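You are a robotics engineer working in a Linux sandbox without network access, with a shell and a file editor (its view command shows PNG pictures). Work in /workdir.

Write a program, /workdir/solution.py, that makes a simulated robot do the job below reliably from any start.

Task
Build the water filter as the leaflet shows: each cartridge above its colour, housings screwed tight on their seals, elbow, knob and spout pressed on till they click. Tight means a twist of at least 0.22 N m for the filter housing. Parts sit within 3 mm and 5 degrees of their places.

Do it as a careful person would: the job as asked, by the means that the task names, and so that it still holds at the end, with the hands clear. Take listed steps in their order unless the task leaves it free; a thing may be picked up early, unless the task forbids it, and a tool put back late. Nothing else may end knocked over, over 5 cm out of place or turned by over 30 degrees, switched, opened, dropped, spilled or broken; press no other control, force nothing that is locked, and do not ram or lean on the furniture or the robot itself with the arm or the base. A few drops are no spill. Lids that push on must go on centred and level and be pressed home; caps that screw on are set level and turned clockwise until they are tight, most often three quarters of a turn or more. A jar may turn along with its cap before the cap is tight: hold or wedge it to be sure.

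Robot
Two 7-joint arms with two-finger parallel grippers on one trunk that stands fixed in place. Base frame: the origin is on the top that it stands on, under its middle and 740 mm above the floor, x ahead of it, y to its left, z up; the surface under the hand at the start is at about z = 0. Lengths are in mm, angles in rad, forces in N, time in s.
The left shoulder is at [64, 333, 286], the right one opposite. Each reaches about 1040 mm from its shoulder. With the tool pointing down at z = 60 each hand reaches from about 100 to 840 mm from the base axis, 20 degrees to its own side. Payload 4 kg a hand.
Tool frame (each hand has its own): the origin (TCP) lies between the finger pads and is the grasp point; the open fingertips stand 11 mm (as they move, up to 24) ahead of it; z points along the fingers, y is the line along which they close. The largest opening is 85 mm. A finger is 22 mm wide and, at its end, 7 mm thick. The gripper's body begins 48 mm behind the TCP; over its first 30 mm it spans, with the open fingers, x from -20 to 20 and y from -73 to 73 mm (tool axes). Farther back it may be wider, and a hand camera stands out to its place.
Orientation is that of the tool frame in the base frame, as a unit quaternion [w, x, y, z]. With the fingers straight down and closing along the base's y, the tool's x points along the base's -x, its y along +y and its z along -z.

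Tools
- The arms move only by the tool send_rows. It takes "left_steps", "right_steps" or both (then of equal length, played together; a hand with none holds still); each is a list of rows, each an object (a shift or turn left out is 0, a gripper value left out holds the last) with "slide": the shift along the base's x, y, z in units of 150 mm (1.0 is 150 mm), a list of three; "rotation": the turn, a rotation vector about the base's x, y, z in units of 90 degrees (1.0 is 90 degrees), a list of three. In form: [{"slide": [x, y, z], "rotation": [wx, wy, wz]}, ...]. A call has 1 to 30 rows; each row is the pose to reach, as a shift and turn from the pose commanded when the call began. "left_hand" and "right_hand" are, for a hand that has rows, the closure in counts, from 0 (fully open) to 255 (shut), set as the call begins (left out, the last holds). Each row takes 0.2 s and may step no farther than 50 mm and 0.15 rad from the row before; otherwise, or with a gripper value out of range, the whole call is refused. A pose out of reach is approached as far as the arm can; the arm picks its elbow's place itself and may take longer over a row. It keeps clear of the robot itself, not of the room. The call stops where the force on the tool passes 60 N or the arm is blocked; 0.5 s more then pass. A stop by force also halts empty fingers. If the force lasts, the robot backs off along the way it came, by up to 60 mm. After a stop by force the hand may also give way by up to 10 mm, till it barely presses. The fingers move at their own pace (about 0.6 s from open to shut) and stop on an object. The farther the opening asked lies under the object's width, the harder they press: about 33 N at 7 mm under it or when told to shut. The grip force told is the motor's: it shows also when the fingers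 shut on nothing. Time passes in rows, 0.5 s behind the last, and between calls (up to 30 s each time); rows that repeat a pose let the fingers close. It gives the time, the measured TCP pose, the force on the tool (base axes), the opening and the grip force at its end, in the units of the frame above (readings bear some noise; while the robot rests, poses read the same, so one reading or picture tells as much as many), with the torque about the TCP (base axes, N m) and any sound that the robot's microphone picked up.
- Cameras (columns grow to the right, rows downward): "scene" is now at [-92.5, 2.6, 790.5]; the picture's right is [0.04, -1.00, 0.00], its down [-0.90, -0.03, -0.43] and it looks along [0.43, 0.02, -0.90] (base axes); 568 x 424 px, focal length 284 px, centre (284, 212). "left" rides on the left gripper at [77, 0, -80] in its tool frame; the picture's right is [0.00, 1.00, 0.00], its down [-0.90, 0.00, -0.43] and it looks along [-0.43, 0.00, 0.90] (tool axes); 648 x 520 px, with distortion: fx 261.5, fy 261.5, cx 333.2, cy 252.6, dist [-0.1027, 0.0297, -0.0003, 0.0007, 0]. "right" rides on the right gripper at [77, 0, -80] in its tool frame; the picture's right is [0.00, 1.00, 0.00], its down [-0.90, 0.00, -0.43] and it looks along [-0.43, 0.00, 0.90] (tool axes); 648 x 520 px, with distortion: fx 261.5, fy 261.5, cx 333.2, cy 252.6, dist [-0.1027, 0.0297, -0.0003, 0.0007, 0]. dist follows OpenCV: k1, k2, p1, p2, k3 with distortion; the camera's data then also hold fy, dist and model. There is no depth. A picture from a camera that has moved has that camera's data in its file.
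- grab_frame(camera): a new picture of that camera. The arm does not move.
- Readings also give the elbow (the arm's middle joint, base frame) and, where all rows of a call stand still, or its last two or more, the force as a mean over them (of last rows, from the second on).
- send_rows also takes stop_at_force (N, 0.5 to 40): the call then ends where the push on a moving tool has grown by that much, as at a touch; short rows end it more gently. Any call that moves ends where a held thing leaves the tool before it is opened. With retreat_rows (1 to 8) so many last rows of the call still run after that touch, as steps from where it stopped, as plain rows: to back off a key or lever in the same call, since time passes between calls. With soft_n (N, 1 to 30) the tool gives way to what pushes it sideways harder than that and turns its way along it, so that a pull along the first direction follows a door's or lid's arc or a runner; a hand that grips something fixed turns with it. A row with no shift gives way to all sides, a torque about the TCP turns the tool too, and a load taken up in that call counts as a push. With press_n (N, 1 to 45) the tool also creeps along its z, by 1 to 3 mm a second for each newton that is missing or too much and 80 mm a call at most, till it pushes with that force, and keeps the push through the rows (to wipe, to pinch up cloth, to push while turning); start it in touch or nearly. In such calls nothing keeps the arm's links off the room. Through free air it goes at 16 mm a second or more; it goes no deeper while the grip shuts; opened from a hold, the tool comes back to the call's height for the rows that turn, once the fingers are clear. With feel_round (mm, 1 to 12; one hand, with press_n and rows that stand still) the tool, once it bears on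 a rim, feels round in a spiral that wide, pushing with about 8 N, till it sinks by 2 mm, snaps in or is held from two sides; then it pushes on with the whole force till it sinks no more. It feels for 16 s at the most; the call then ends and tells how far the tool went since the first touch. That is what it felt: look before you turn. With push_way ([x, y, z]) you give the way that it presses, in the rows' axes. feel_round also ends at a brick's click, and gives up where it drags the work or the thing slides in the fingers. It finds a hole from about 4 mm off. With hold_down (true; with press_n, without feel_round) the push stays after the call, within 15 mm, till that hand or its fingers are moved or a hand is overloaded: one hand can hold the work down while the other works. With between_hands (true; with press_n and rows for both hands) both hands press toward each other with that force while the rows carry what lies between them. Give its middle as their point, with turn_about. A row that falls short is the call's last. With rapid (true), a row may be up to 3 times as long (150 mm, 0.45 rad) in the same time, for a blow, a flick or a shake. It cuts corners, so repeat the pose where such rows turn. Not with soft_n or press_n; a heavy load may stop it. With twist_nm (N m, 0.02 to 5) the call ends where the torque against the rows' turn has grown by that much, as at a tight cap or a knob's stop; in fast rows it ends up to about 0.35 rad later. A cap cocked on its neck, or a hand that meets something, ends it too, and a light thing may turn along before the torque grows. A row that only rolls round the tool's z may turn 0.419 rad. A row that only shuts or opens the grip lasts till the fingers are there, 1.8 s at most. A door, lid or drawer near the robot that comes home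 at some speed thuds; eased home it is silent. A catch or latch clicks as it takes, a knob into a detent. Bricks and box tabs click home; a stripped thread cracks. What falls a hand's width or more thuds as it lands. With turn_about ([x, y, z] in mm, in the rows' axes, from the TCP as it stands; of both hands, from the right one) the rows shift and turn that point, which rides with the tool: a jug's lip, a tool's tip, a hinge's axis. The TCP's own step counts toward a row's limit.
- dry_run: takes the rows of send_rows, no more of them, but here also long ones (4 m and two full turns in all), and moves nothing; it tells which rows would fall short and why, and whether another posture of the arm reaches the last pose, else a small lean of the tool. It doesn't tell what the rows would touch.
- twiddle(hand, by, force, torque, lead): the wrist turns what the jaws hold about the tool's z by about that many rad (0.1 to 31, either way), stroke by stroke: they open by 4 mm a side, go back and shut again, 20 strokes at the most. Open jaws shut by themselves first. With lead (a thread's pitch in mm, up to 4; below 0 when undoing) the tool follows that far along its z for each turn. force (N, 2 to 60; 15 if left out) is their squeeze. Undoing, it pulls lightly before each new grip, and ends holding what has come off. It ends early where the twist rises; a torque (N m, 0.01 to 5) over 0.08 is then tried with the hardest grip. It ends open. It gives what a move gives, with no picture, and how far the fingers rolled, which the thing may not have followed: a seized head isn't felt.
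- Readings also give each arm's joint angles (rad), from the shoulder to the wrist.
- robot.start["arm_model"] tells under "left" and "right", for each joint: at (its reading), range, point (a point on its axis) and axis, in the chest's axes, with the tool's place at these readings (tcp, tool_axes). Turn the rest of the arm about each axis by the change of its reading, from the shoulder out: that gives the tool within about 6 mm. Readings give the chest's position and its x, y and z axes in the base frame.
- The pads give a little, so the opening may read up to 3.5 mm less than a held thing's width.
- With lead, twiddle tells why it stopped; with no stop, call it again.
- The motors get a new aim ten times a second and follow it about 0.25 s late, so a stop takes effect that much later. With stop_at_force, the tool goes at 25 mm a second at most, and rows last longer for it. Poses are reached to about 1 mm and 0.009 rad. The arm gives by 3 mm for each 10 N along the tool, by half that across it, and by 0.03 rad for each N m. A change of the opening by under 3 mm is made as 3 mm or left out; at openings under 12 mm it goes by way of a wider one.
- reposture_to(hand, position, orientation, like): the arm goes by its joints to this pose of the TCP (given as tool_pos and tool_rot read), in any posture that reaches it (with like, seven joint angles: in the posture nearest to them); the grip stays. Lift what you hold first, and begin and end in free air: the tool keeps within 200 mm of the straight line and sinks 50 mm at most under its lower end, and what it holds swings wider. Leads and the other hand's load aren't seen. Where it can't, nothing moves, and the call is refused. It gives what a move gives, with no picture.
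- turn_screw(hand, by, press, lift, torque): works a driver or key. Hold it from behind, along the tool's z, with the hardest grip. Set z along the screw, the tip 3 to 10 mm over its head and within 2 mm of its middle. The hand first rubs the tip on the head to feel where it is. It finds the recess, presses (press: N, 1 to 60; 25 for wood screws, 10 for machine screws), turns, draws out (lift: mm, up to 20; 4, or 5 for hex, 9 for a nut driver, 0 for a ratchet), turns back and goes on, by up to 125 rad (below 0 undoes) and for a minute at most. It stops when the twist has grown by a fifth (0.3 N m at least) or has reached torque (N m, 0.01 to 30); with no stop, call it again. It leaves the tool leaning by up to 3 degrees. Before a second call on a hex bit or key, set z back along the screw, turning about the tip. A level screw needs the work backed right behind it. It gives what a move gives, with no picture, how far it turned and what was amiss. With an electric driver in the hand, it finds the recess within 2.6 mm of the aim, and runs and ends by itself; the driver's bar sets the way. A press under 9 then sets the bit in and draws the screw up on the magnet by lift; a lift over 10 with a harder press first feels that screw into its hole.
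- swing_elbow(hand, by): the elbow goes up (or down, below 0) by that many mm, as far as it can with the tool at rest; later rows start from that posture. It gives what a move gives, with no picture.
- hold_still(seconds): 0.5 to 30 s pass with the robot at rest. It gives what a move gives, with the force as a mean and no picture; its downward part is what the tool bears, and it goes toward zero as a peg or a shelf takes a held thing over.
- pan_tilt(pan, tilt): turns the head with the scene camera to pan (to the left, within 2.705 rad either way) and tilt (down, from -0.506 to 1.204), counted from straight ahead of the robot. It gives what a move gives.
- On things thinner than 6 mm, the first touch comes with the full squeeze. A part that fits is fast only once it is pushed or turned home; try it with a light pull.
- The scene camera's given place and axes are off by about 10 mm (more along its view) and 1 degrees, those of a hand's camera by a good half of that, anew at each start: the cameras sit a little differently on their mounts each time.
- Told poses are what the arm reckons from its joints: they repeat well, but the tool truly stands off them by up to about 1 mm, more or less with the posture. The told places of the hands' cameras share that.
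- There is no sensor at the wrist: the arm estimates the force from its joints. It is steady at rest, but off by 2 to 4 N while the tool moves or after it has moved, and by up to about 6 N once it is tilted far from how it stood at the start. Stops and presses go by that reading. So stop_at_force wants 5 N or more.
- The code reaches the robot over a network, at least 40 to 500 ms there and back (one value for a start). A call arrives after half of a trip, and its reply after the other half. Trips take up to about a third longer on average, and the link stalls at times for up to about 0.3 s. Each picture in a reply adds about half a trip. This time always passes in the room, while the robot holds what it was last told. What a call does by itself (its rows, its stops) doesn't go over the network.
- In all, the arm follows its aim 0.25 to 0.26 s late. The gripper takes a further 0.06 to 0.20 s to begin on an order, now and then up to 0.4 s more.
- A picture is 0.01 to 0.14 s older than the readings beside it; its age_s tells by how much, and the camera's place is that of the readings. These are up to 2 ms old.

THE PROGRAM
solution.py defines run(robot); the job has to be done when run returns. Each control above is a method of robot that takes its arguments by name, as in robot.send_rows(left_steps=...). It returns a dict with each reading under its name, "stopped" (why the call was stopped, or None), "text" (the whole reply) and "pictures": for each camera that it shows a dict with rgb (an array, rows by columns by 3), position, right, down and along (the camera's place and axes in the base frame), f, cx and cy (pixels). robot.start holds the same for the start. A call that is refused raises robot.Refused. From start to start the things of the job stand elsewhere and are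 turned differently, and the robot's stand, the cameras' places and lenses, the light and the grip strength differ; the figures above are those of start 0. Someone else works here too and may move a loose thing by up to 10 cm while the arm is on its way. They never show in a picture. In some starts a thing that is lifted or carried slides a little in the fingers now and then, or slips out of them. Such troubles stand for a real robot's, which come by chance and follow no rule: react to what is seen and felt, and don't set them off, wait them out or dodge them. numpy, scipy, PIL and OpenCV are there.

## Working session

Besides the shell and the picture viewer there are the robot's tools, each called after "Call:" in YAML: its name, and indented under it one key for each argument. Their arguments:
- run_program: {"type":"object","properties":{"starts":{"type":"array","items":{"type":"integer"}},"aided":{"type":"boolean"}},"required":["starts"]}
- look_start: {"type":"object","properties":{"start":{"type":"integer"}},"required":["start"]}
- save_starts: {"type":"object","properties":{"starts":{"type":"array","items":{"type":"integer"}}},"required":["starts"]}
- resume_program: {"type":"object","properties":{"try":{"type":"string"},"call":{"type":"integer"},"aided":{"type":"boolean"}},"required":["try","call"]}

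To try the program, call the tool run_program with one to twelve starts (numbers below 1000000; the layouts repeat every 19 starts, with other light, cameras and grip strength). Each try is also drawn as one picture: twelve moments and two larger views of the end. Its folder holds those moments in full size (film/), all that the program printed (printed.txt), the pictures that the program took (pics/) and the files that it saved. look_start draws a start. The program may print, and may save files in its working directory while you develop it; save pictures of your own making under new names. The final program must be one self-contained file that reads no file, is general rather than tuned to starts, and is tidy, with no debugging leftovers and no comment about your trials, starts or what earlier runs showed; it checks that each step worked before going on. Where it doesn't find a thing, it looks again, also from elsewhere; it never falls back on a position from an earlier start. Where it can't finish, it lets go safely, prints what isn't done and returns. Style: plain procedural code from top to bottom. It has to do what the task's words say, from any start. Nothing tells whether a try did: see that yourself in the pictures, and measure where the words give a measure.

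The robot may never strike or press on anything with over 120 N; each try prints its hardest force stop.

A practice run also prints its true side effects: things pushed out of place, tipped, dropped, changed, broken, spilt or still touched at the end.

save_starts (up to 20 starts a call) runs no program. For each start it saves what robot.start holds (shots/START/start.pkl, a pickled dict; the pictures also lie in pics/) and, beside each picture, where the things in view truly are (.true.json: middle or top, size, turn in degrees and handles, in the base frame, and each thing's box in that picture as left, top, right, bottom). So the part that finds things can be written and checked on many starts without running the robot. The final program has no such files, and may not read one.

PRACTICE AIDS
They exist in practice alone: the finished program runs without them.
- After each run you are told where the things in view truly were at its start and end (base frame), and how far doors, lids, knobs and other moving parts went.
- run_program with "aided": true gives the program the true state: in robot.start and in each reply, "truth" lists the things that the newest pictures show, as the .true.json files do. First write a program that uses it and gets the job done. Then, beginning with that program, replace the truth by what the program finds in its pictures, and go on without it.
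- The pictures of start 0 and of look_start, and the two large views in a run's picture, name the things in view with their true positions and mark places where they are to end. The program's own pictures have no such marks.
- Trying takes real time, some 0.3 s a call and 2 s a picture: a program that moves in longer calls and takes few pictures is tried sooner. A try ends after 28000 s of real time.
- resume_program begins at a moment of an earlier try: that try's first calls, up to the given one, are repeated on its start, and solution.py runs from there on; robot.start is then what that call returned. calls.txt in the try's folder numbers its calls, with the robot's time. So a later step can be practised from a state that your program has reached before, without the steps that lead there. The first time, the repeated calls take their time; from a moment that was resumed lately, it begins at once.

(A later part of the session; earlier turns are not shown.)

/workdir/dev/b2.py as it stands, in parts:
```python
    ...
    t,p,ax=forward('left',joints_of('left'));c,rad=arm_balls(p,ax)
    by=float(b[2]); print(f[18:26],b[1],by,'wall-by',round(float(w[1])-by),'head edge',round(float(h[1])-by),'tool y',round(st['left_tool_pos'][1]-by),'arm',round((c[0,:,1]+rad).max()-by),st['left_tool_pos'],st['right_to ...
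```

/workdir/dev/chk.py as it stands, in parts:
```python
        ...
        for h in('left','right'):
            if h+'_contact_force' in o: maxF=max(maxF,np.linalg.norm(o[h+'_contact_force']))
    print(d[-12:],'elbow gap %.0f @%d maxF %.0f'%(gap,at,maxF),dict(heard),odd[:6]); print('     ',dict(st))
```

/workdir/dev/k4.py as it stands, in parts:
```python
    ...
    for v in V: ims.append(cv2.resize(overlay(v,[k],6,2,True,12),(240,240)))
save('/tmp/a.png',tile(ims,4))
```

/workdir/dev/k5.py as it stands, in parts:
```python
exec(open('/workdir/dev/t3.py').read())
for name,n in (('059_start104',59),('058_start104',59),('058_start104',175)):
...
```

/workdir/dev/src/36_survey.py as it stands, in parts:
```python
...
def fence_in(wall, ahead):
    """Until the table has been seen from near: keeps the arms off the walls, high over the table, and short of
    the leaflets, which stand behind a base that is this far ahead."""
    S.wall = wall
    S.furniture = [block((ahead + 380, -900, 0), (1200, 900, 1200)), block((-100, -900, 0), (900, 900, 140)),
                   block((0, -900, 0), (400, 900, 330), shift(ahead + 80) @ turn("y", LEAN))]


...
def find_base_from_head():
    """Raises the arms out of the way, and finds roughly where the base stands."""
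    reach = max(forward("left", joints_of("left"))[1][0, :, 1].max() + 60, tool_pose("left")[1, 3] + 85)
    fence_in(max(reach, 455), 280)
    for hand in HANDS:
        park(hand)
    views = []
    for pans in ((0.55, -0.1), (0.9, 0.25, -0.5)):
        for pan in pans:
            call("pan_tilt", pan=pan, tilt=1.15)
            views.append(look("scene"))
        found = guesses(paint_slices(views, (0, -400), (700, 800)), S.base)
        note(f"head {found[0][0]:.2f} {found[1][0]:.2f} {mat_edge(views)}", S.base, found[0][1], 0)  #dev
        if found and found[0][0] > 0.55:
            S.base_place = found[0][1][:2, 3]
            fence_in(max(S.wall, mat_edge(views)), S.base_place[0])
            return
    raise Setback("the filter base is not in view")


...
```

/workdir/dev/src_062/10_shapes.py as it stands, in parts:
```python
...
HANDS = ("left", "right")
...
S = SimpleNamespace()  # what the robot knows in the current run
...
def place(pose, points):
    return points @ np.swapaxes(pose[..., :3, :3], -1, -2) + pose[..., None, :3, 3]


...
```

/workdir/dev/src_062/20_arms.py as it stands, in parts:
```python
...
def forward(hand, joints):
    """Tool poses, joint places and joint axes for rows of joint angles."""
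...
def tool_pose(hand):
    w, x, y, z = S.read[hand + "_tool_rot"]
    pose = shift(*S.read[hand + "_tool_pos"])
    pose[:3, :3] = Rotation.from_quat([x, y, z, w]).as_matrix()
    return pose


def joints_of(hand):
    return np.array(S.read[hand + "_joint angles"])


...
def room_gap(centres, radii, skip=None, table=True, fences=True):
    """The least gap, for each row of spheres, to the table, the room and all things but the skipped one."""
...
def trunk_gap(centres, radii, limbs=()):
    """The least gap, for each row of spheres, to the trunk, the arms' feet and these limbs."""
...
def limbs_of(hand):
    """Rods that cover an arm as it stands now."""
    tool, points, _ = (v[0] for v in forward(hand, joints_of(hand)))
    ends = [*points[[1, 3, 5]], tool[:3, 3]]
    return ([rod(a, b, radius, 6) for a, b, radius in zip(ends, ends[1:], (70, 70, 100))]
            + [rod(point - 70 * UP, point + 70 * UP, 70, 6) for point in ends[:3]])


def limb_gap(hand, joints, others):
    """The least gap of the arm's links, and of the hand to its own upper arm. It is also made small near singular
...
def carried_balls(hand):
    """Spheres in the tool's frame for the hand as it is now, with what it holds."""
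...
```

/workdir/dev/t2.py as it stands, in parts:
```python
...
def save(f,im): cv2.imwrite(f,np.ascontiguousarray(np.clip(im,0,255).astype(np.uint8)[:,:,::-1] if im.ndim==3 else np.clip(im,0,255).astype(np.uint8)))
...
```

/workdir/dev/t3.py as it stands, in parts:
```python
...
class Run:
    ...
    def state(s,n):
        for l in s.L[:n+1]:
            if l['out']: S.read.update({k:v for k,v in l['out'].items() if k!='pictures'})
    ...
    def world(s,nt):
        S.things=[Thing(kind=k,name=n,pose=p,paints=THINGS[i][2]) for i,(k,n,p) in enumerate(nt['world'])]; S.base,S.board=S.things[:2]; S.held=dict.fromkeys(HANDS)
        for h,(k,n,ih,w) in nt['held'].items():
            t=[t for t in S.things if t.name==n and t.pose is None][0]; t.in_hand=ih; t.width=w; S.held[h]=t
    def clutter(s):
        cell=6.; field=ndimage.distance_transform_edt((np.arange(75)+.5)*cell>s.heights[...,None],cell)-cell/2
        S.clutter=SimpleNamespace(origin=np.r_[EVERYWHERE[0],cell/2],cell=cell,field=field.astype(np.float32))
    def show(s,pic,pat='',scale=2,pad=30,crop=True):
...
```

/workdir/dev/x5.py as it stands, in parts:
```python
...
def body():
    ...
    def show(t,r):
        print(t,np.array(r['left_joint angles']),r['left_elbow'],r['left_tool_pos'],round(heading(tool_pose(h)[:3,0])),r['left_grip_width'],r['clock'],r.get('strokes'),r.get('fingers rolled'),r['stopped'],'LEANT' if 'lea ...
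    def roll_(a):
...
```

```bash
cd /workdir/dev; cat > /tmp/v.py <<'E'
exec(open('/workdir/dev/t3.py').read())
r=Run('065_start134'); last=None
for i,l in enumerate(r.L):
    o=l['out']
    if o and i>980:
        for t in o.get('truth') or []:
            if t['name']=='filter base' and (last is None or np.abs(np.subtract(t['centre'],last)).max()>1.5): print(i,l['name'],t['centre'],t['yaw'],o['left_tool_pos'],o['right_tool_pos']); last=t['centre']
        for h in HANDS:
            if np.linalg.norm(o.get(h+'_contact_force',0))>8: print(' F',i,h,o[h+'_contact_force'],o[h+'_tool_pos'])
r=Run('065_start126')
ims=[r.show(1166,'looks',scale=1,crop=False),r.show(1168,'held',scale=1,crop=False),r.show(1168,'SLID',scale=1,crop=False),r.show(1180,'held',scale=1,crop=False)]
save('/tmp/a.png',np.vstack([np.hstack(ims[:2]),np.hstack(ims[2:])]))
E
python /tmp/v.py
```

```text
981 reposture_to [264.0, 10.0, 25.0] -90.0 [272.1, 178.3, 236.9] [495.6, -416.4, 938.4]
1109 reposture_to [271.0, 19.0, 25.0] -86.0 [538.9, 356.2, 882.1] [338.6, -134.5, 49.4]
 F 1109 right [-6.9, -22.9, 14.5] [338.6, -134.5, 49.4]
1110 reposture_to [272.0, 77.0, 25.0] -75.0 [539.0, 356.1, 882.0] [364.2, -45.9, 73.9]
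```

View /tmp/a.png

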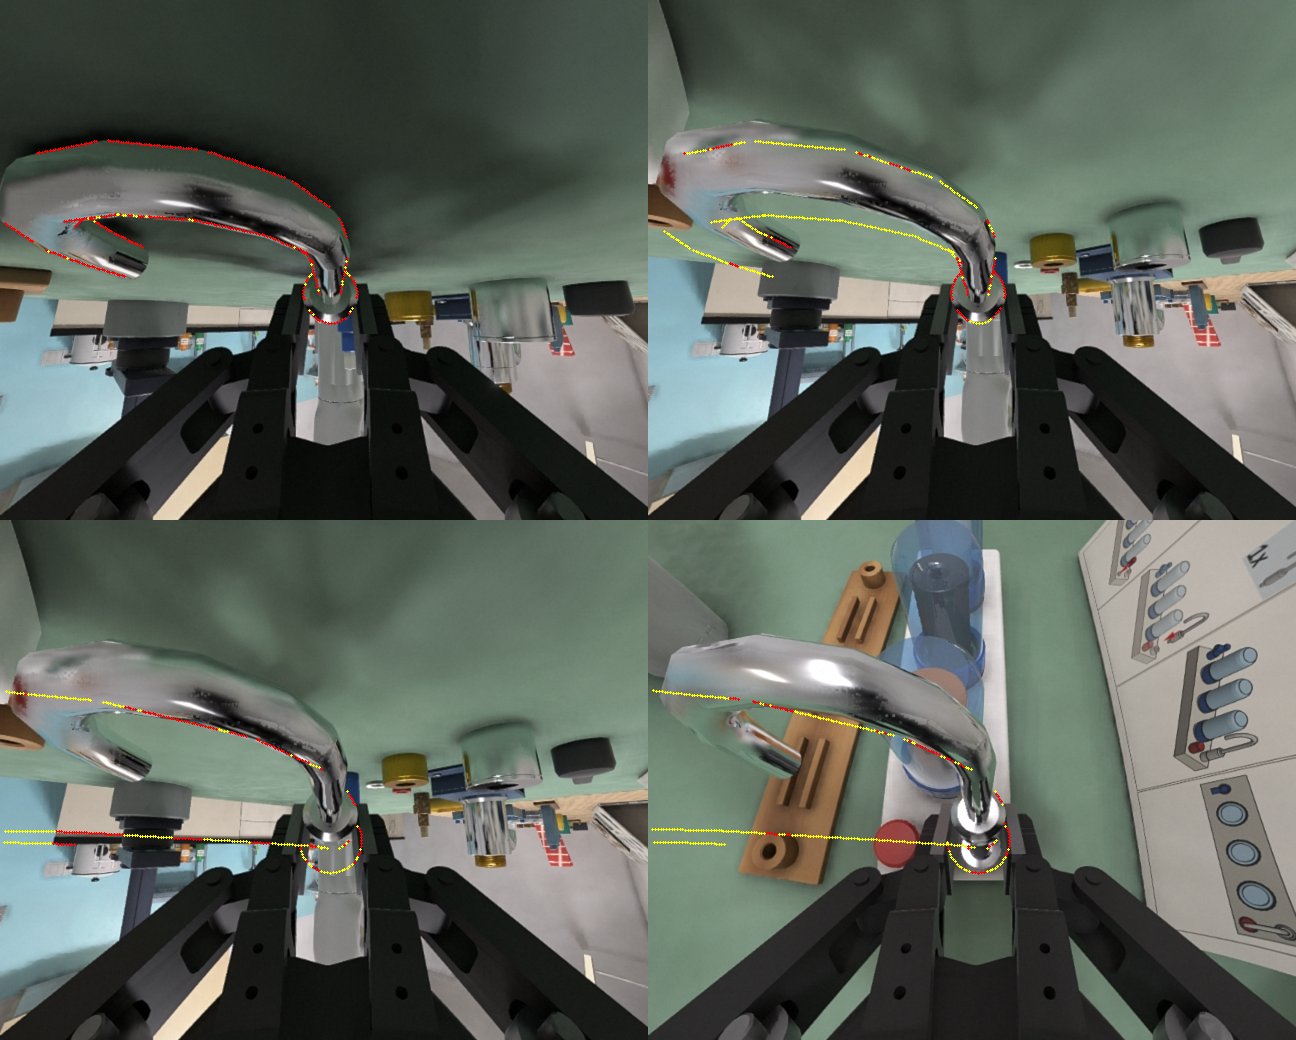

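```bash
cd /workdir/dev; cat > /tmp/v.py <<'E'
exec(open('/workdir/dev/t3.py').read())
r=Run('065_start134'); r.clutter(); fence_in(S.wall,S.base_place[0]); S.furniture=S.furniture[:1]
nt=[t for t in r.notes if t['n']<=1106][-1]; r.world(nt); S.things[-1].pose=None
for i in range(1103,1122):
    r.state(i); l=r.L[i]; h='right'; q=joints_of(h); others=limbs_of('left'); balls=carried_balls(h)
    T=forward(h,q[None])[0]; c=place(T,balls[:,:3])
    print(i,l['name'],tool_pose(h)[:3,3],np.round(q,2),'limb %.0f room %.0f trunk %.0f'%(limb_gap(h,q[None],others)[0],room_gap(c,balls[:,3])[0],trunk_gap(c,balls[:,3],others)[0]), 'like' in l['args'] and np.abs(np.array(l['args']['like'])-q).max().round(2))
E
python /tmp/v.py; grep BARRED ../runs/065_start134/dbg.txt | cut -c1-150
```

```text
1103 send_rows [ 163.9 -230.2   45.2] [ 0.73  1.14  0.7   2.06  2.51 -1.41  0.55] limb 26 room -1 trunk 40 False
1104 send_rows [ 163.8 -230.4   44.2] [ 0.73  1.14  0.7   2.06  2.51 -1.41  0.55] limb 26 room 3 trunk 40 False
1105 send_rows [ 207.8 -232.6   69.9] [ 0.7   1.1   0.74  1.94  2.58 -1.54  0.5 ] limb 8 room 36 trunk 40 False
1106 grab_frame [ 207.8 -232.6   69.9] [ 0.7   1.1   0.74  1.94  2.58 -1.54  0.5 ] limb 8 room 36 trunk 40 False
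1107 send_rows [ 250.9 -233.4   94.2] [ 0.66  1.08  0.76  1.8   2.63 -1.67  0.44] limb -13 room 15 trunk 40 False
1108 reposture_to [ 289.3 -180.3   58.2] [ 0.61  0.98  0.63  1.82  2.47 -1.47  0.25] limb -7 room 1 trunk 40 0.04
1109 reposture_to [ 338.6 -134.5   49.4] [ 0.62  0.92  0.63  1.85  2.29 -1.35  0.1 ] limb 2 room 2 trunk 40 0.04
1110 reposture_to [364.2 -45.9  73.9] [ 0.58  0.8   0.44  1.9   2.1  -1.18 -0.11] limb 14 room 10 trunk 40 0.03
1111 reposture_to [383.6  24.5 119.1] [ 0.59  0.7   0.34  1.93  1.9  -1.09 -0.3 ] limb 40 room 23 trunk 40 0.01
1112 reposture_to [394.7  80.  175.1] [ 0.62  0.61  0.26  1.98  1.7  -1.01 -0.48] limb 40 room 38 trunk 40 0.03
1113 reposture_to [396.5 122.4 234.3] [ 0.57  0.5   0.08  2.02  1.52 -0.87 -0.68] limb 40 room 40 trunk 40 0.04
1114 reposture_to [388.5 150.1 290.3] [ 0.59  0.4  -0.01  2.06  1.31 -0.78 -0.87] limb 40 room 40 trunk 40 0.02
1115 reposture_to [370.1 166.6 340.5] [ 0.63  0.3  -0.07  2.1   1.13 -0.7  -1.09] limb 40 room 40 trunk 40 0.05
1116 reposture_to [343.4 173.  378.6] [ 0.57  0.21 -0.26  2.14  0.95 -0.58 -1.28] limb 40 room 40 trunk 40 0.02
1117 reposture_to [307.  172.1 403.3] [ 0.62  0.1  -0.33  2.18  0.76 -0.48 -1.49] limb 40 room 40 trunk 40 0.02
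1118 reposture_to [265.4 165.  415.4] [ 0.67  0.   -0.4   2.22  0.56 -0.37 -1.68] limb 40 room 40 trunk 40 0.08
1119 reposture_to [218.2 151.7 414. ] [ 0.64 -0.1  -0.54  2.26  0.36 -0.26 -1.86] limb 40 room 40 trunk 40 0.05
1120 reposture_to [167.4 133.  400. ] [ 0.62 -0.19 -0.68  2.3   0.09 -0.15 -1.98] limb 40 room 40 trunk 40 0.1
1121 reposture_to [116.  109.6 374.9] [ 0.6  -0.29 -0.81  2.34 -0.13 -0.06 -2.14] limb 40 room 40 trunk 40 0.14
 633 p621 1175.8 BARRED [ 0.38  0.28 -0.07  1.68 -1.17 -1.94 -0.17]
```

```bash
cd /workdir; cat dev/src/34_find.py; awk '$1==1160' runs/065_start134/dbg.txt | cut -c1-150 | head -40
```

```text
# ---------------------------------------------------------------- finding things

PAINTS = ("bluish", "blue", "red", "orange", "white", "black", "grey")
LEVELS = np.array([3, 8, 13, 19, 28, 44, 60, 77])  # heights at which the views are laid over each other
CELL = 2.0
LYING = {"cartridge": (40, 16.5, 0, 0), "housing": (46, 26.3, 1.7, 0), "knob": (11.5, 13.8, 0, 0),
         "elbow": (21, 8.6, 0, 0), "spout": (60, 10.1, 4, 2.3)}  # the middle, its height, the pitch and the roll


def lying(kind, side=1):
    """How a part lies on the table, with its middle over the origin and its top end towards x."""
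    middle, height, pitch, roll = LYING[kind]
    return shift(z=height) @ turn("y", 90 + pitch) @ turn("z", (90 - roll) * side) @ shift(z=-middle)


def resting_poses(kind):
    """The ways in which a thing may rest, each with the turns about the vertical that look different."""
    all_round = range(0, 360, 10)
    if kind in ("base", "board"):
        return [(np.eye(4), range(-45, 46, 3))]
    if kind == "seal":
        return [(shift(z=z), [0]) for z in (0, RAIL_TOP)]
    if kind in ("elbow", "spout"):
        return [(lying(kind, side), range(0, 360, 6)) for side in (1, -1)]
    return [(np.eye(4), [0]), (lying(kind), all_round)]


def paint_maps(view):
    """For each pixel, how surely it shows something other than the mat, and how well it matches each paint."""
    light, red, blue = np.moveaxis(view.colour, 2, 0)
    solid = np.maximum(ramp(np.hypot(red, blue), 0.05, 0.13), ramp(-light, 0.9, 1.2))
    bluish, deep = ramp(blue - red, 0.15, 0.28), ramp(blue - red, 0.42, 0.65)
    warm, pink = ramp(red - blue, 0.3, 0.45), ramp(blue, -0.12, -0.03) * ramp(red, 0.35, 0.45)
    grey = ramp(red + blue, 0.08, 0.2) * (1 - bluish) * (1 - warm)
    return np.dstack([solid, ramp(blue - red, 0.1, 0.22), deep, warm * pink, warm * (1 - pink),
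                      grey * ramp(light, -0.45, -0.2), grey * ramp(-light, 0.3, 0.6), grey * ramp(light, -0.8, -0.5)])


def unexplained(view, parts):
    """A mask of the pixels that show none of these parts."""
    mask = np.ones(view.rgb.shape[:2], np.uint8)
    for part in parts:
        for piece in SHAPES[part.kind]:
            local = place(inverse(eye(view)) @ part.pose, piece.points)
            if local[:, 2].min() > 20:
                cv2.fillConvexPoly(mask, cv2.convexHull(np.rint(pixels(view, local)).astype(np.int32)), 0)
    return cv2.erode(mask, np.ones((3, 3)))


def lay_over(views, low, high, cell, levels, known=()):
    """Adds up the views' paint maps, without the known parts, on level grids; the nearer views count more.

    Gives the sums and the weights.
    """
    x, y = np.meshgrid(np.arange(low[0], high[0], cell), np.arange(low[1], high[1], cell), indexing="ij")
    sums = np.zeros((len(levels), *x.shape, 1 + len(PAINTS)), np.float32)
    weights = np.zeros(sums.shape[:-1], np.float32)
    for view in views:
        maps, mask = paint_maps(view), unexplained(view, known)
        for k, z in enumerate(levels):
            points = np.dstack([x, y, np.full(x.shape, z)]).astype(np.float32)
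            spots, seen = sight(view, points)
            seen &= sample(mask, spots) > 0
            weight = seen * np.minimum(400 ** 2 / np.square(points - eye(view)[:3, 3].astype(np.float32)).sum(-1), 1.5)
            sums[k] += sample(maps, spots) * weight[..., None]
            weights[k] += weight
    return sums, weights


def parts_found():
    return [thing for thing in S.things if thing.kind in TAKES and thing.pose is not None]


def paint_slices(views, low, high):
    """For each level, cell and paint, how well the views agree that something of that paint is there."""
    sums, weights = lay_over(views, low, high, CELL, LEVELS, parts_found())
    means = sums / (weights[..., None] + 0.01)
    paints = ramp(means[..., :1], 0.45, 0.9) * ramp(means[..., 1:], 0.1, 0.7)
    dull = (means[0, ..., 0] > 0.6) & (means[0, ..., 1 + PAINTS.index("orange")] < 0.5)
    dull = cv2.medianBlur(dull.astype(np.uint8), 7)
    wide = cv2.morphologyEx(dull, cv2.MORPH_OPEN, np.ones((71, 71), np.uint8))  # leaflets and walls
    return SimpleNamespace(low=np.array(low), paints=paints, free=np.array([wide == 0] * len(LEVELS)))


def claim(slices, thing):
    """Marks the cells that a thing fills, so that no other thing is sought there."""
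    k, i, j = np.nonzero(slices.free & (slices.paints.max(-1) > 0.05))
    points = np.c_[slices.low + CELL * np.c_[i, j], LEVELS[k]]
    gap = np.full(len(points), FAR)
    gap_to_pieces(SHAPES[thing.kind], thing.pose, points, np.zeros(len(points)), gap)
    slices.free[k, i, j] = gap > 1.5


def stencils(thing, rest):
    """For each paint of a thing, some points (x, y, level) inside that paint, the deepest first, and round it."""
    corners = place(rest, points_of(thing.kind))
    x, y = (np.arange(low - 12, high + 12, 1.5) for low, high in zip(corners.min(0)[:2], corners.max(0)[:2]))
    cells = np.stack(np.meshgrid(x, y, np.flatnonzero(LEVELS < corners[:, 2].max() + 4)), -1).reshape(-1, 3)
    levels = cells[:, 2].astype(int)
    points = np.c_[cells[:, :2], LEVELS[levels]]
    depths = np.array([depth_field(piece, rest, points) for piece in SHAPES[thing.kind]])
    if thing.kind == "spout":  # chrome mirrors the mat, but for a streak along its top
        depths = np.array([depth_field(piece, shift(z=2) @ rest, points) + 0.5 for piece in SHAPES[thing.kind]])
        depths[1] += 5 * (depths[1] < 0.5)
    found = []
    for paint in thing.paints:
        depth = depths[np.resize(thing.paints, len(depths)) == paint].min(0)
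        areas = np.bincount(levels, depth < 0.5)
        useful = areas[levels] >= 0.3 * areas.max()
        inside, around = (S.dice.permutation(np.flatnonzero(useful & test))[:100]
                          for test in (depth < 0.5, (depths.min(0) > 4) & (depth < 12)))
        found.append((paint, cells[inside[np.argsort(depth[inside])]], cells[around]))
    return found


def guesses(slices, thing):
    """The resting poses at which a thing best matches the slices, with their scores."""
    _, rows, columns = slices.free.shape
    strides = [columns, 1, rows * columns]
    images = {paint: np.array([slices.paints[..., PAINTS.index(paint)]] * 2) for paint in thing.paints}
    for image in images.values():
        image[0] *= slices.free
    found = []
    for rest, turns in resting_poses(thing.kind):
        parts = stencils(thing, rest)
        paint, (anchor, *_), _ = parts[-1]
        seeds = np.argwhere(images[paint][0, None, int(anchor[2])] > 0.3)
        starts = S.dice.permutation(seeds)[:2500, [1, 2, 0]]
        poses = [turn("z", angle) @ shift(*-anchor[:2]) for angle in turns]
        scores = np.zeros((len(poses), len(starts)))
        for score, pose in zip(scores, poses):
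            for paint, *stencil in parts:
                for image, points, weight in zip(images[paint], stencil, (1, -0.8)):
                    steps = np.rint(place(pose, points) / [CELL, CELL, 1]).astype(int) @ strides
                    score += image.take((starts @ strides)[:, None] + steps, mode="clip").mean(1) * weight / len(parts)
        for _ in range(min(3, len(starts))):
            a, b = np.unravel_index(np.argmax(scores), scores.shape)
            found.append((scores[a, b], shift(*(slices.low + CELL * starts[b, :2])) @ poses[a] @ rest))
            scores[:, np.linalg.norm(starts - starts[b], axis=1) < 25 / CELL] = -1
    return sorted(found, key=lambda pair: -pair[0])


@cache
def probes_of(kind):
    """Places on a part's outline. Each is a point on a piece's axis, that axis, the piece's radius, the direction in
    a picture as an angle from the axis, and the piece's number."""
    probes = []
    for number, piece in enumerate(SHAPES[kind]):
        (radius, half), (axis, middle) = piece.half, piece.pose[:3, 2:].T
        count = int(half / 6) + 1
        probes += [[*middle + z * axis, *axis, radius, angle, number]
                   for z in (np.arange(count) + 0.5) * 2 * half / count - half for angle in (90, 270)]
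        for end in () if piece.link else (1, -1):
            if min(depth_field(other, np.eye(4), middle + end * (half + 2) * axis) for other in SHAPES[kind]) > 0:
                probes += [[*middle + end * half * axis, *end * axis, radius, angle, number] for angle in (-45, 0, 45)]
    return np.split(np.array(probes, np.float32), [3, 6, 7, 8], 1)


def paint_images(views, thing):
    """For each view: the maps of a thing's paints, then three colours, and last a mask of what may show the thing."""
    paints = [1 + PAINTS.index(paint) for paint in thing.paints]
    return {view: np.dstack([paint_maps(view)[..., paints], view.rgb.astype(np.float32) @ CONTRAST.T,
                             unexplained(view, parts_found()) * (cv2.resize(shade(view), view.rgb.shape[1::-1]) > 250)])
            for view in views}


def outline_scores(views, images, thing, poses, blur):
    """For each of many poses: how well a thing has its paint just inside its outline, and something else just outside.
    Poses that float, or reach into other things, score less."""
    centres, axes, radii, angles, numbers = probes_of(thing.kind)
    probe, paint = np.arange(len(radii)), numbers[:, 0].astype(int) % len(thing.paints)
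    total, weight = 0, 0.5
    for view in views:
        seen_from = (inverse(eye(view)) @ poses).astype(np.float32)
        local, axis = place(seen_from, centres), axes @ np.swapaxes(seen_from[:, :3, :3], 1, 2)
        side = unit(np.cross(local, axis))
        way = np.cos(np.radians(angles)) * np.cross(side, unit(local)) + np.sin(np.radians(angles)) * side
        reach = radii * np.sqrt(np.maximum(1 - (way * axis).sum(-1, keepdims=True) ** 2, 0))
        inner, outer = (sample(images[view], pixels(view, local + way * (reach + step)), cv2.BORDER_CONSTANT)
                        for step in (-np.minimum(blur, radii), blur))
        contrast = np.linalg.norm((inner - outer)[..., -4:-1], axis=-1)
        edge = np.maximum(1 - outer[:, probe, paint], 0.3 * ramp(contrast, 5, 25))
        total += (inner[..., -1] * inner[:, probe, paint] * (0.15 + 0.85 * edge)).mean(1)
        weight += inner[..., -1].mean(1)
    gap = room_gap(place(poses, centres[::2]), radii[::2, 0], thing, fences=False)
    return total / weight - 0.02 * np.maximum(gap - 3, 0) - 0.02 * np.clip(-gap - radii.max() - 1, 0, 10)


def random_poses(views, images, thing, low, high, count=24000):
    """Poses that put some bit of a thing where the views agree on its paint, close to the table or other things."""
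    points = S.dice.uniform((*low, 0), (*high, 110), (min(int(np.prod(np.subtract(high, low)) / 200), 2000), 1000, 3))
    points, paint, clear, weight = points.astype(np.float32), 0, 0, 0.5
    for view in views:
        image = images[view]
        marks = np.dstack([image[..., :-4].max(-1), unexplained(view, [S.base]), np.ones(image.shape[:2], np.float32)])
        marks = sample(marks * image[..., -1:], sight(view, points)[0], cv2.BORDER_CONSTANT)
        paint, clear, weight = paint + marks[..., 0], clear + marks[..., 0] * marks[..., 1], weight + marks[..., 2]
    points, odds = points[paint > 0.55 * weight], 0.003 + (clear / weight)[paint > 0.55 * weight] ** 2
    gap = room_gap(points[:, None], 0, thing, fences=False)
    points, odds = (v[(gap > 0) & (gap < 35)] for v in (points, odds))
    if not len(points):
        return np.zeros((0, 4, 4))
    cells = np.unique(points // 25, axis=0, return_inverse=True)[1]
    odds /= np.maximum(np.bincount(cells)[cells], 20)
    angles, poses = S.dice.uniform(0, 360, (count, 3)), np.tile(np.eye(4), (count, 1, 1))
    angles[::2, 1] = S.dice.normal(0 if thing.kind == "seal" else 90, 15, count // 2)
    poses[:, :3, :3] = Rotation.from_euler("ZYZ", angles, degrees=True).as_matrix()
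    bits = S.dice.choice(probes_of(thing.kind)[0], count)
    poses[:, :3, 3] = S.dice.choice(points, count, p=odds / odds.sum()) - place(poses, bits[:, None])[:, 0]
    return poses


def fallen_guesses(views, images, thing, low, high, brood=600):
    """A few poses at which a thing may lie or lean in any way at all. They are bred from random ones."""
    centres, _, radii, *_ = probes_of(thing.kind)
    size, poses = np.linalg.norm(centres.std(0)) + radii.max() / 2, random_poses(views, images, thing, low, high)
    for blur, count in ((5, 800), (4.5, 300), (3.5, 100), (2.5, 40), (2, 4)) if len(poses) else ():
        scores = np.concatenate([outline_scores(views, images, thing, poses[k:k + 3000], blur)
                                 for k in range(0, len(poses), 3000)])
        for _ in range(10):
            sorts = np.c_[place(poses, centres.mean(0)[None])[:, 0] // 25, np.rint(poses[:, :3, 2]),
                          np.rint(poses[:, :3, 0]) * (thing.kind not in ROUND)]
            order = np.argsort(-scores)
            firsts = np.unique(sorts[order], axis=0, return_index=True)[1]  # the best of each sort
            keep = order[np.sort(firsts)[:count]]
            scale, about = blur * S.dice.uniform(0.3, 1.2, (brood, 1)) ** 2, S.dice.choice(centres, brood)
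            steps = np.tile(np.eye(4), (brood, 1, 1))
            steps[:, :3, :3] = Rotation.from_rotvec(S.dice.normal(0, (1, 1, 2), (brood, 3)) * scale / size).as_matrix()
            steps[:, :3, 3] = S.dice.normal(0, 0.7, (brood, 3)) * scale + about - place(steps, about[:, None])[:, 0]
            young = poses[keep[(S.dice.random(brood) ** 2 * len(keep)).astype(int)]] @ steps
            poses = np.vstack([poses[keep], young])
            scores = np.r_[scores[keep], outline_scores(views, images, thing, young, blur)]
    return poses[:4]


def turned_over(kind, pose):
    return pose @ shift(z=points_of(kind)[:, 2].max()) @ turn("x", 180)


def wrong_way_round(thing, pose, views):
    """Whether the views show a knob's dark hole at the end that is taken for its top, or none at the other end."""
    if thing.kind != "knob":
        return False
    ring, votes = np.array([(np.cos(a), np.sin(a), 0) for a in np.arange(8) * np.pi / 4]), 0
    for view, (end, sign) in product(views, ((pose, 1), (turned_over(thing.kind, pose), -1))):
        spots, seen = sight(view, place(end, np.array([1.5 * ring, 9 * ring])))
        facing = end[:3, 2] @ unit(end[:3, 3] - eye(view)[:3, 3])
        if facing > 0.3 and seen.all():
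            middle, edge = np.log(np.percentile(sample(view.rgb, spots)[..., 0], 25, axis=1) + 6)
            votes += sign * facing * np.clip(edge - middle - 0.33, -0.3, 0.3)
    return votes < 0


def rests_near(kind, pose):
    """The resting poses that differ little from this one."""
    found = []
    for rest, _ in resting_poses(kind):
        rest = turn("z", heading(pose[:3, 2]) - heading(rest[:3, 2])) @ rest
        rest = shift(*(middle_of(kind, pose) - middle_of(kind, rest))[:2]) @ rest
        same_side = kind in ROUND or rest[:3, 0] @ pose[:3, 0] > 0.9
        if same_side and angle_between(rest[:3, 2], pose[:3, 2]) < 12 and apart(kind, rest, pose) < 4:
            found.append(rest)
    return found


def best_views(views, point, count):
    """The nearest views that see this point."""
    seeing = [view for view in views if sight(view, point[None])[1][0]]
    return sorted(seeing, key=lambda view: np.linalg.norm(eye(view)[:3, 3] - point))[:count]


def play_of(thing, pose, slack):
    """How freely a resting thing may be fitted: it slides and turns, and a lying one may also rest askew."""
    if thing.fallen:
        return [slack, slack, 0.7, 2, 2, 4 * slack]
    askew = abs(pose[2, 2]) < 0.7 and thing.kind in ("elbow", "spout")
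    return [slack, slack, 0.3, *[1.5] * 2, 4 * slack] if askew else [slack, slack, 0.01, 0.01, 0.01, 4 * slack]


def settle(thing, pose):
    """Takes note of a thing's pose; what sits on the base goes along with it."""
    thing.pose = pose
    for part in S.things:
        if part.seat is not None:
            part.pose = S.base.pose @ part.seat


def confirm(thing, views, slack=3, least=0.45):
    """Fits a thing where it is thought to rest, and tells whether the views show it there."""
    play, slid = play_of(thing, thing.pose, slack), best_slide(views, thing, thing.pose, 3 + 3 * slack, 3 + 3 * slack)
    pose, share = fit(views, thing, thing.pose, play, (8, 6, 4, 3, 2, 2))
    if apart(thing.kind, slid, pose) > 1.2:
        other, more = fit(views, thing, slid, play, (4, 3, 2, 2))
        farther = apart(thing.kind, other, thing.pose) - apart(thing.kind, pose, thing.pose)
        pose, share = (other, more) if more > share + 0.04 + 0.012 * farther else (pose, share)
    note("confirm", thing, pose, share)  #dev
    if share > least:
        settle(thing, pose)
    return share > least


def match(thing, views, images, pose, fallen):
    """Fits a guess to the nearest views. In its merit, resting flat counts a little."""
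    thing.fallen, near = False, best_views(views, middle_of(thing.kind, pose), 5)
    pose, share = fit(near, thing, pose, [4, 4, 4, 15, 15, 15] if fallen else play_of(thing, pose, 4))
    if thing.kind in ("seal", "cartridge") and pose[2, 2] < 0 or wrong_way_round(thing, pose, near):
        pose = turned_over(thing.kind, pose)
    score = outline_scores(near, images, thing, pose[None], 2.5)[0]
    note(f"  guess {score:.2f} {fallen}", thing, pose, share)  #dev
    merit = (score + share + 0.08 * (not fallen)) * (share > 0.45)
    return SimpleNamespace(merit=merit, pose=pose, fallen=fallen)


def tumbled(pose):
    """The ways in which a knob may stand or lie at this place. As high as it is wide, it looks alike in all."""
    middle = shift(*middle_of("knob", pose))
    return [middle @ turn("z", angle) @ turn("y", 90 * (angle > 0)) @ shift(z=-11.5) for angle in range(0, 181, 20)]


def best_match(thing, views, slices, region):
    """The best match for a thing, or None. It is first sought resting flat, and if that leaves doubt, in any pose."""
    images, options = paint_images(views, thing), guesses(slices, thing)
    found = [match(thing, views, images, pose, False)
             for score, pose in options[:6] if score > max(0.3, options[0][0] - 0.2)]

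    def best():
        return max(found, key=lambda one: one.merit)

    def try_freely(poses):
        for pose in poses:
            found.append(match(thing, views, images, pose, True))
            found.extend([match(thing, views, images, rest, False) for rest in rests_near(thing.kind, found[-1].pose)])

    if found and best().merit > 1.15:
        if thing.kind != "knob" or best().merit > 1.55:
            if match(thing, views, images, best().pose, True).merit < best().merit - 0.03:
                return best()
        spot = middle_of(thing.kind, best().pose)
        views, region = best_views(views, spot, 5), (spot[:2] - 80, spot[:2] + 80)
    try_freely(fallen_guesses(views, images, thing, *region))
    if found and thing.kind == "knob":
        try_freely(tumbled(best().pose))
    return best() if found else None


def identify(things, views, low, high):
    """Looks for missing things in a part of the table, and sets the poses of those that are there."""
    slices = paint_slices(views, low, high)
    for thing in S.things:
        if thing.pose is not None:
            claim(slices, thing)
    for thing in things:
        best = best_match(thing, views, slices, (low, high))
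        if best and best.merit > 1.05:
            thing.pose, thing.fallen = best.pose, best.fallen
            note(f"taken {best.merit:.2f} {best.fallen}", thing, best.pose, 0)  #dev
            claim(slices, thing)


def missing():
    return [thing for thing in S.things if thing.pose is None and thing not in S.held.values()]


def seems_gone(thing, view):
    """Whether the view shows bare mat where the thing should be."""
    spots, seen = sight(view, place(thing.pose, balls_of(thing.kind)[:, :3]))
    near = np.linalg.norm(thing.pose[:3, 3] - eye(view)[:3, 3]) < 400
    return near and seen.mean() > 0.6 and sample(paint_maps(view)[..., 0], spots[None, seen]).mean() < 0.3


1160 p1160 2170.7 confirm seal board 0.85 at 155.9,-79.8,12.0 tilt 0.0 yaw -3.4 | err -0.1,-0.8,-0.0 true tilt 0 yaw -93.0
1160 p1160 2170.7   guess 0.07 False spout 0.25 at 347.3,-422.2,8.9 tilt 93.9 yaw 14.3 | err 204.3,-165.2,-65.1 true tilt 5 yaw -7.0
1160 p1160 2170.7   guess 0.07 False spout 0.17 at 331.1,-427.6,8.9 tilt 94.1 yaw 42.6 | err 188.1,-170.6,-65.1 true tilt 5 yaw -7.0
1160 p1160 2170.7   guess 0.13 False spout 0.23 at 323.2,-23.9,8.8 tilt 94.1 yaw 52.8 | err 180.2,233.1,-65.2 true tilt 5 yaw -7.0
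1160 p1160 2170.7   guess 0.02 False spout 0.21 at 309.7,-435.8,8.9 tilt 94.1 yaw -28.2 | err 166.7,-178.8,-65.1 true tilt 5 yaw -7.0
1160 p1160 2170.7   guess 0.10 False spout 0.20 at 298.3,-27.1,8.8 tilt 94.3 yaw 179.6 | err 155.3,229.9,-65.2 true tilt 5 yaw -7.0
1160 p1160 2170.7   guess 0.06 False spout 0.17 at 302.3,-468.3,8.8 tilt 93.6 yaw -140.1 | err 159.3,-211.3,-65.2 true tilt 5 yaw -7.0
1160 p1160 2170.7   guess 0.50 True spout 0.66 at 369.8,-460.9,75.7 tilt 61.2 yaw -128.5 | err 226.8,-203.9,1.7 true tilt 5 yaw -7.0
1160 p1160 2170.7   guess 0.42 True spout 0.72 at 370.4,-462.4,79.1 tilt 66.5 yaw -133.6 | err 227.4,-205.4,5.1 true tilt 5 yaw -7.0
1160 p1160 2170.7   guess 0.48 True spout 0.80 at 372.2,-461.1,73.0 tilt 61.4 yaw -128.2 | err 229.2,-204.1,-1.0 true tilt 5 yaw -7.0
1160 p1160 2170.7   guess 0.47 True spout 0.80 at 372.6,-461.7,72.8 tilt 61.3 yaw -128.0 | err 229.6,-204.7,-1.2 true tilt 5 yaw -7.0
1160 p1160 2170.7 taken 1.27 True spout 0.00 at 372.2,-461.1,73.0 tilt 61.4 yaw -128.2 | err 229.2,-204.1,-1.0 true tilt 5 yaw -7.0
1160 p1160 2170.7 refound spout 1.00 at 372.2,-461.1,73.0 tilt 61.4 yaw -128.2 | err 229.2,-204.1,-1.0 true tilt 5 yaw -7.0
1160 p1160 2170.7 move spout right (15, np.int64(0)) open 23.8 last False cost 14.3
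```

```bash
cd /workdir/dev; wc -l src/*; cat mk.sh; cat ed.py; ls /workdir/runs | tail -20
```

```text
   183 src/10_shapes.py
   421 src/20_arms.py
   102 src/30_pictures.py
   218 src/32_fit.py
   370 src/34_find.py
   273 src/36_survey.py
   315 src/40_plan.py
   570 src/50_job.py
  2452 total
#!/bin/bash
# mk.sh -> dev build with notes;  mk.sh final -> clean build;  mk.sh X -> dev build + dev/X.py
cd /workdir
if [ "$1" = final ]; then cat dev/src/*.py | grep -v '  #dev$' > solution.py; else cat dev/src/*.py dev/dbg.py > solution.py; [ -n "$1" ] && cat dev/$1.py >> solution.py; fi
python -c "import ast;ast.parse(open('solution.py').read())"
def sub(f,a,b):
    f='/workdir/dev/src/'+f; s=open(f).read(); assert s.count(a)==1,(f,a,s.count(a)); open(f,'w').write(s.replace(a,b))
def between(f,a,b,new):
    f='/workdir/dev/src/'+f; s=open(f).read(); assert s.count(a)==1,(f,a,s.count(a)); i=s.index(a); j=s.index(b,i+1) if b else len(s); open(f,'w').write(s[:i]+new+s[j:])
062_start118
062_start119
062_start120
062_start121
062_start122
062_start123
063_start10
064_start10
065_start124
065_start125
065_start126
065_start127
065_start128
065_start129
065_start130
065_start131
065_start132
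065_start133
065_start134
065_start135
```

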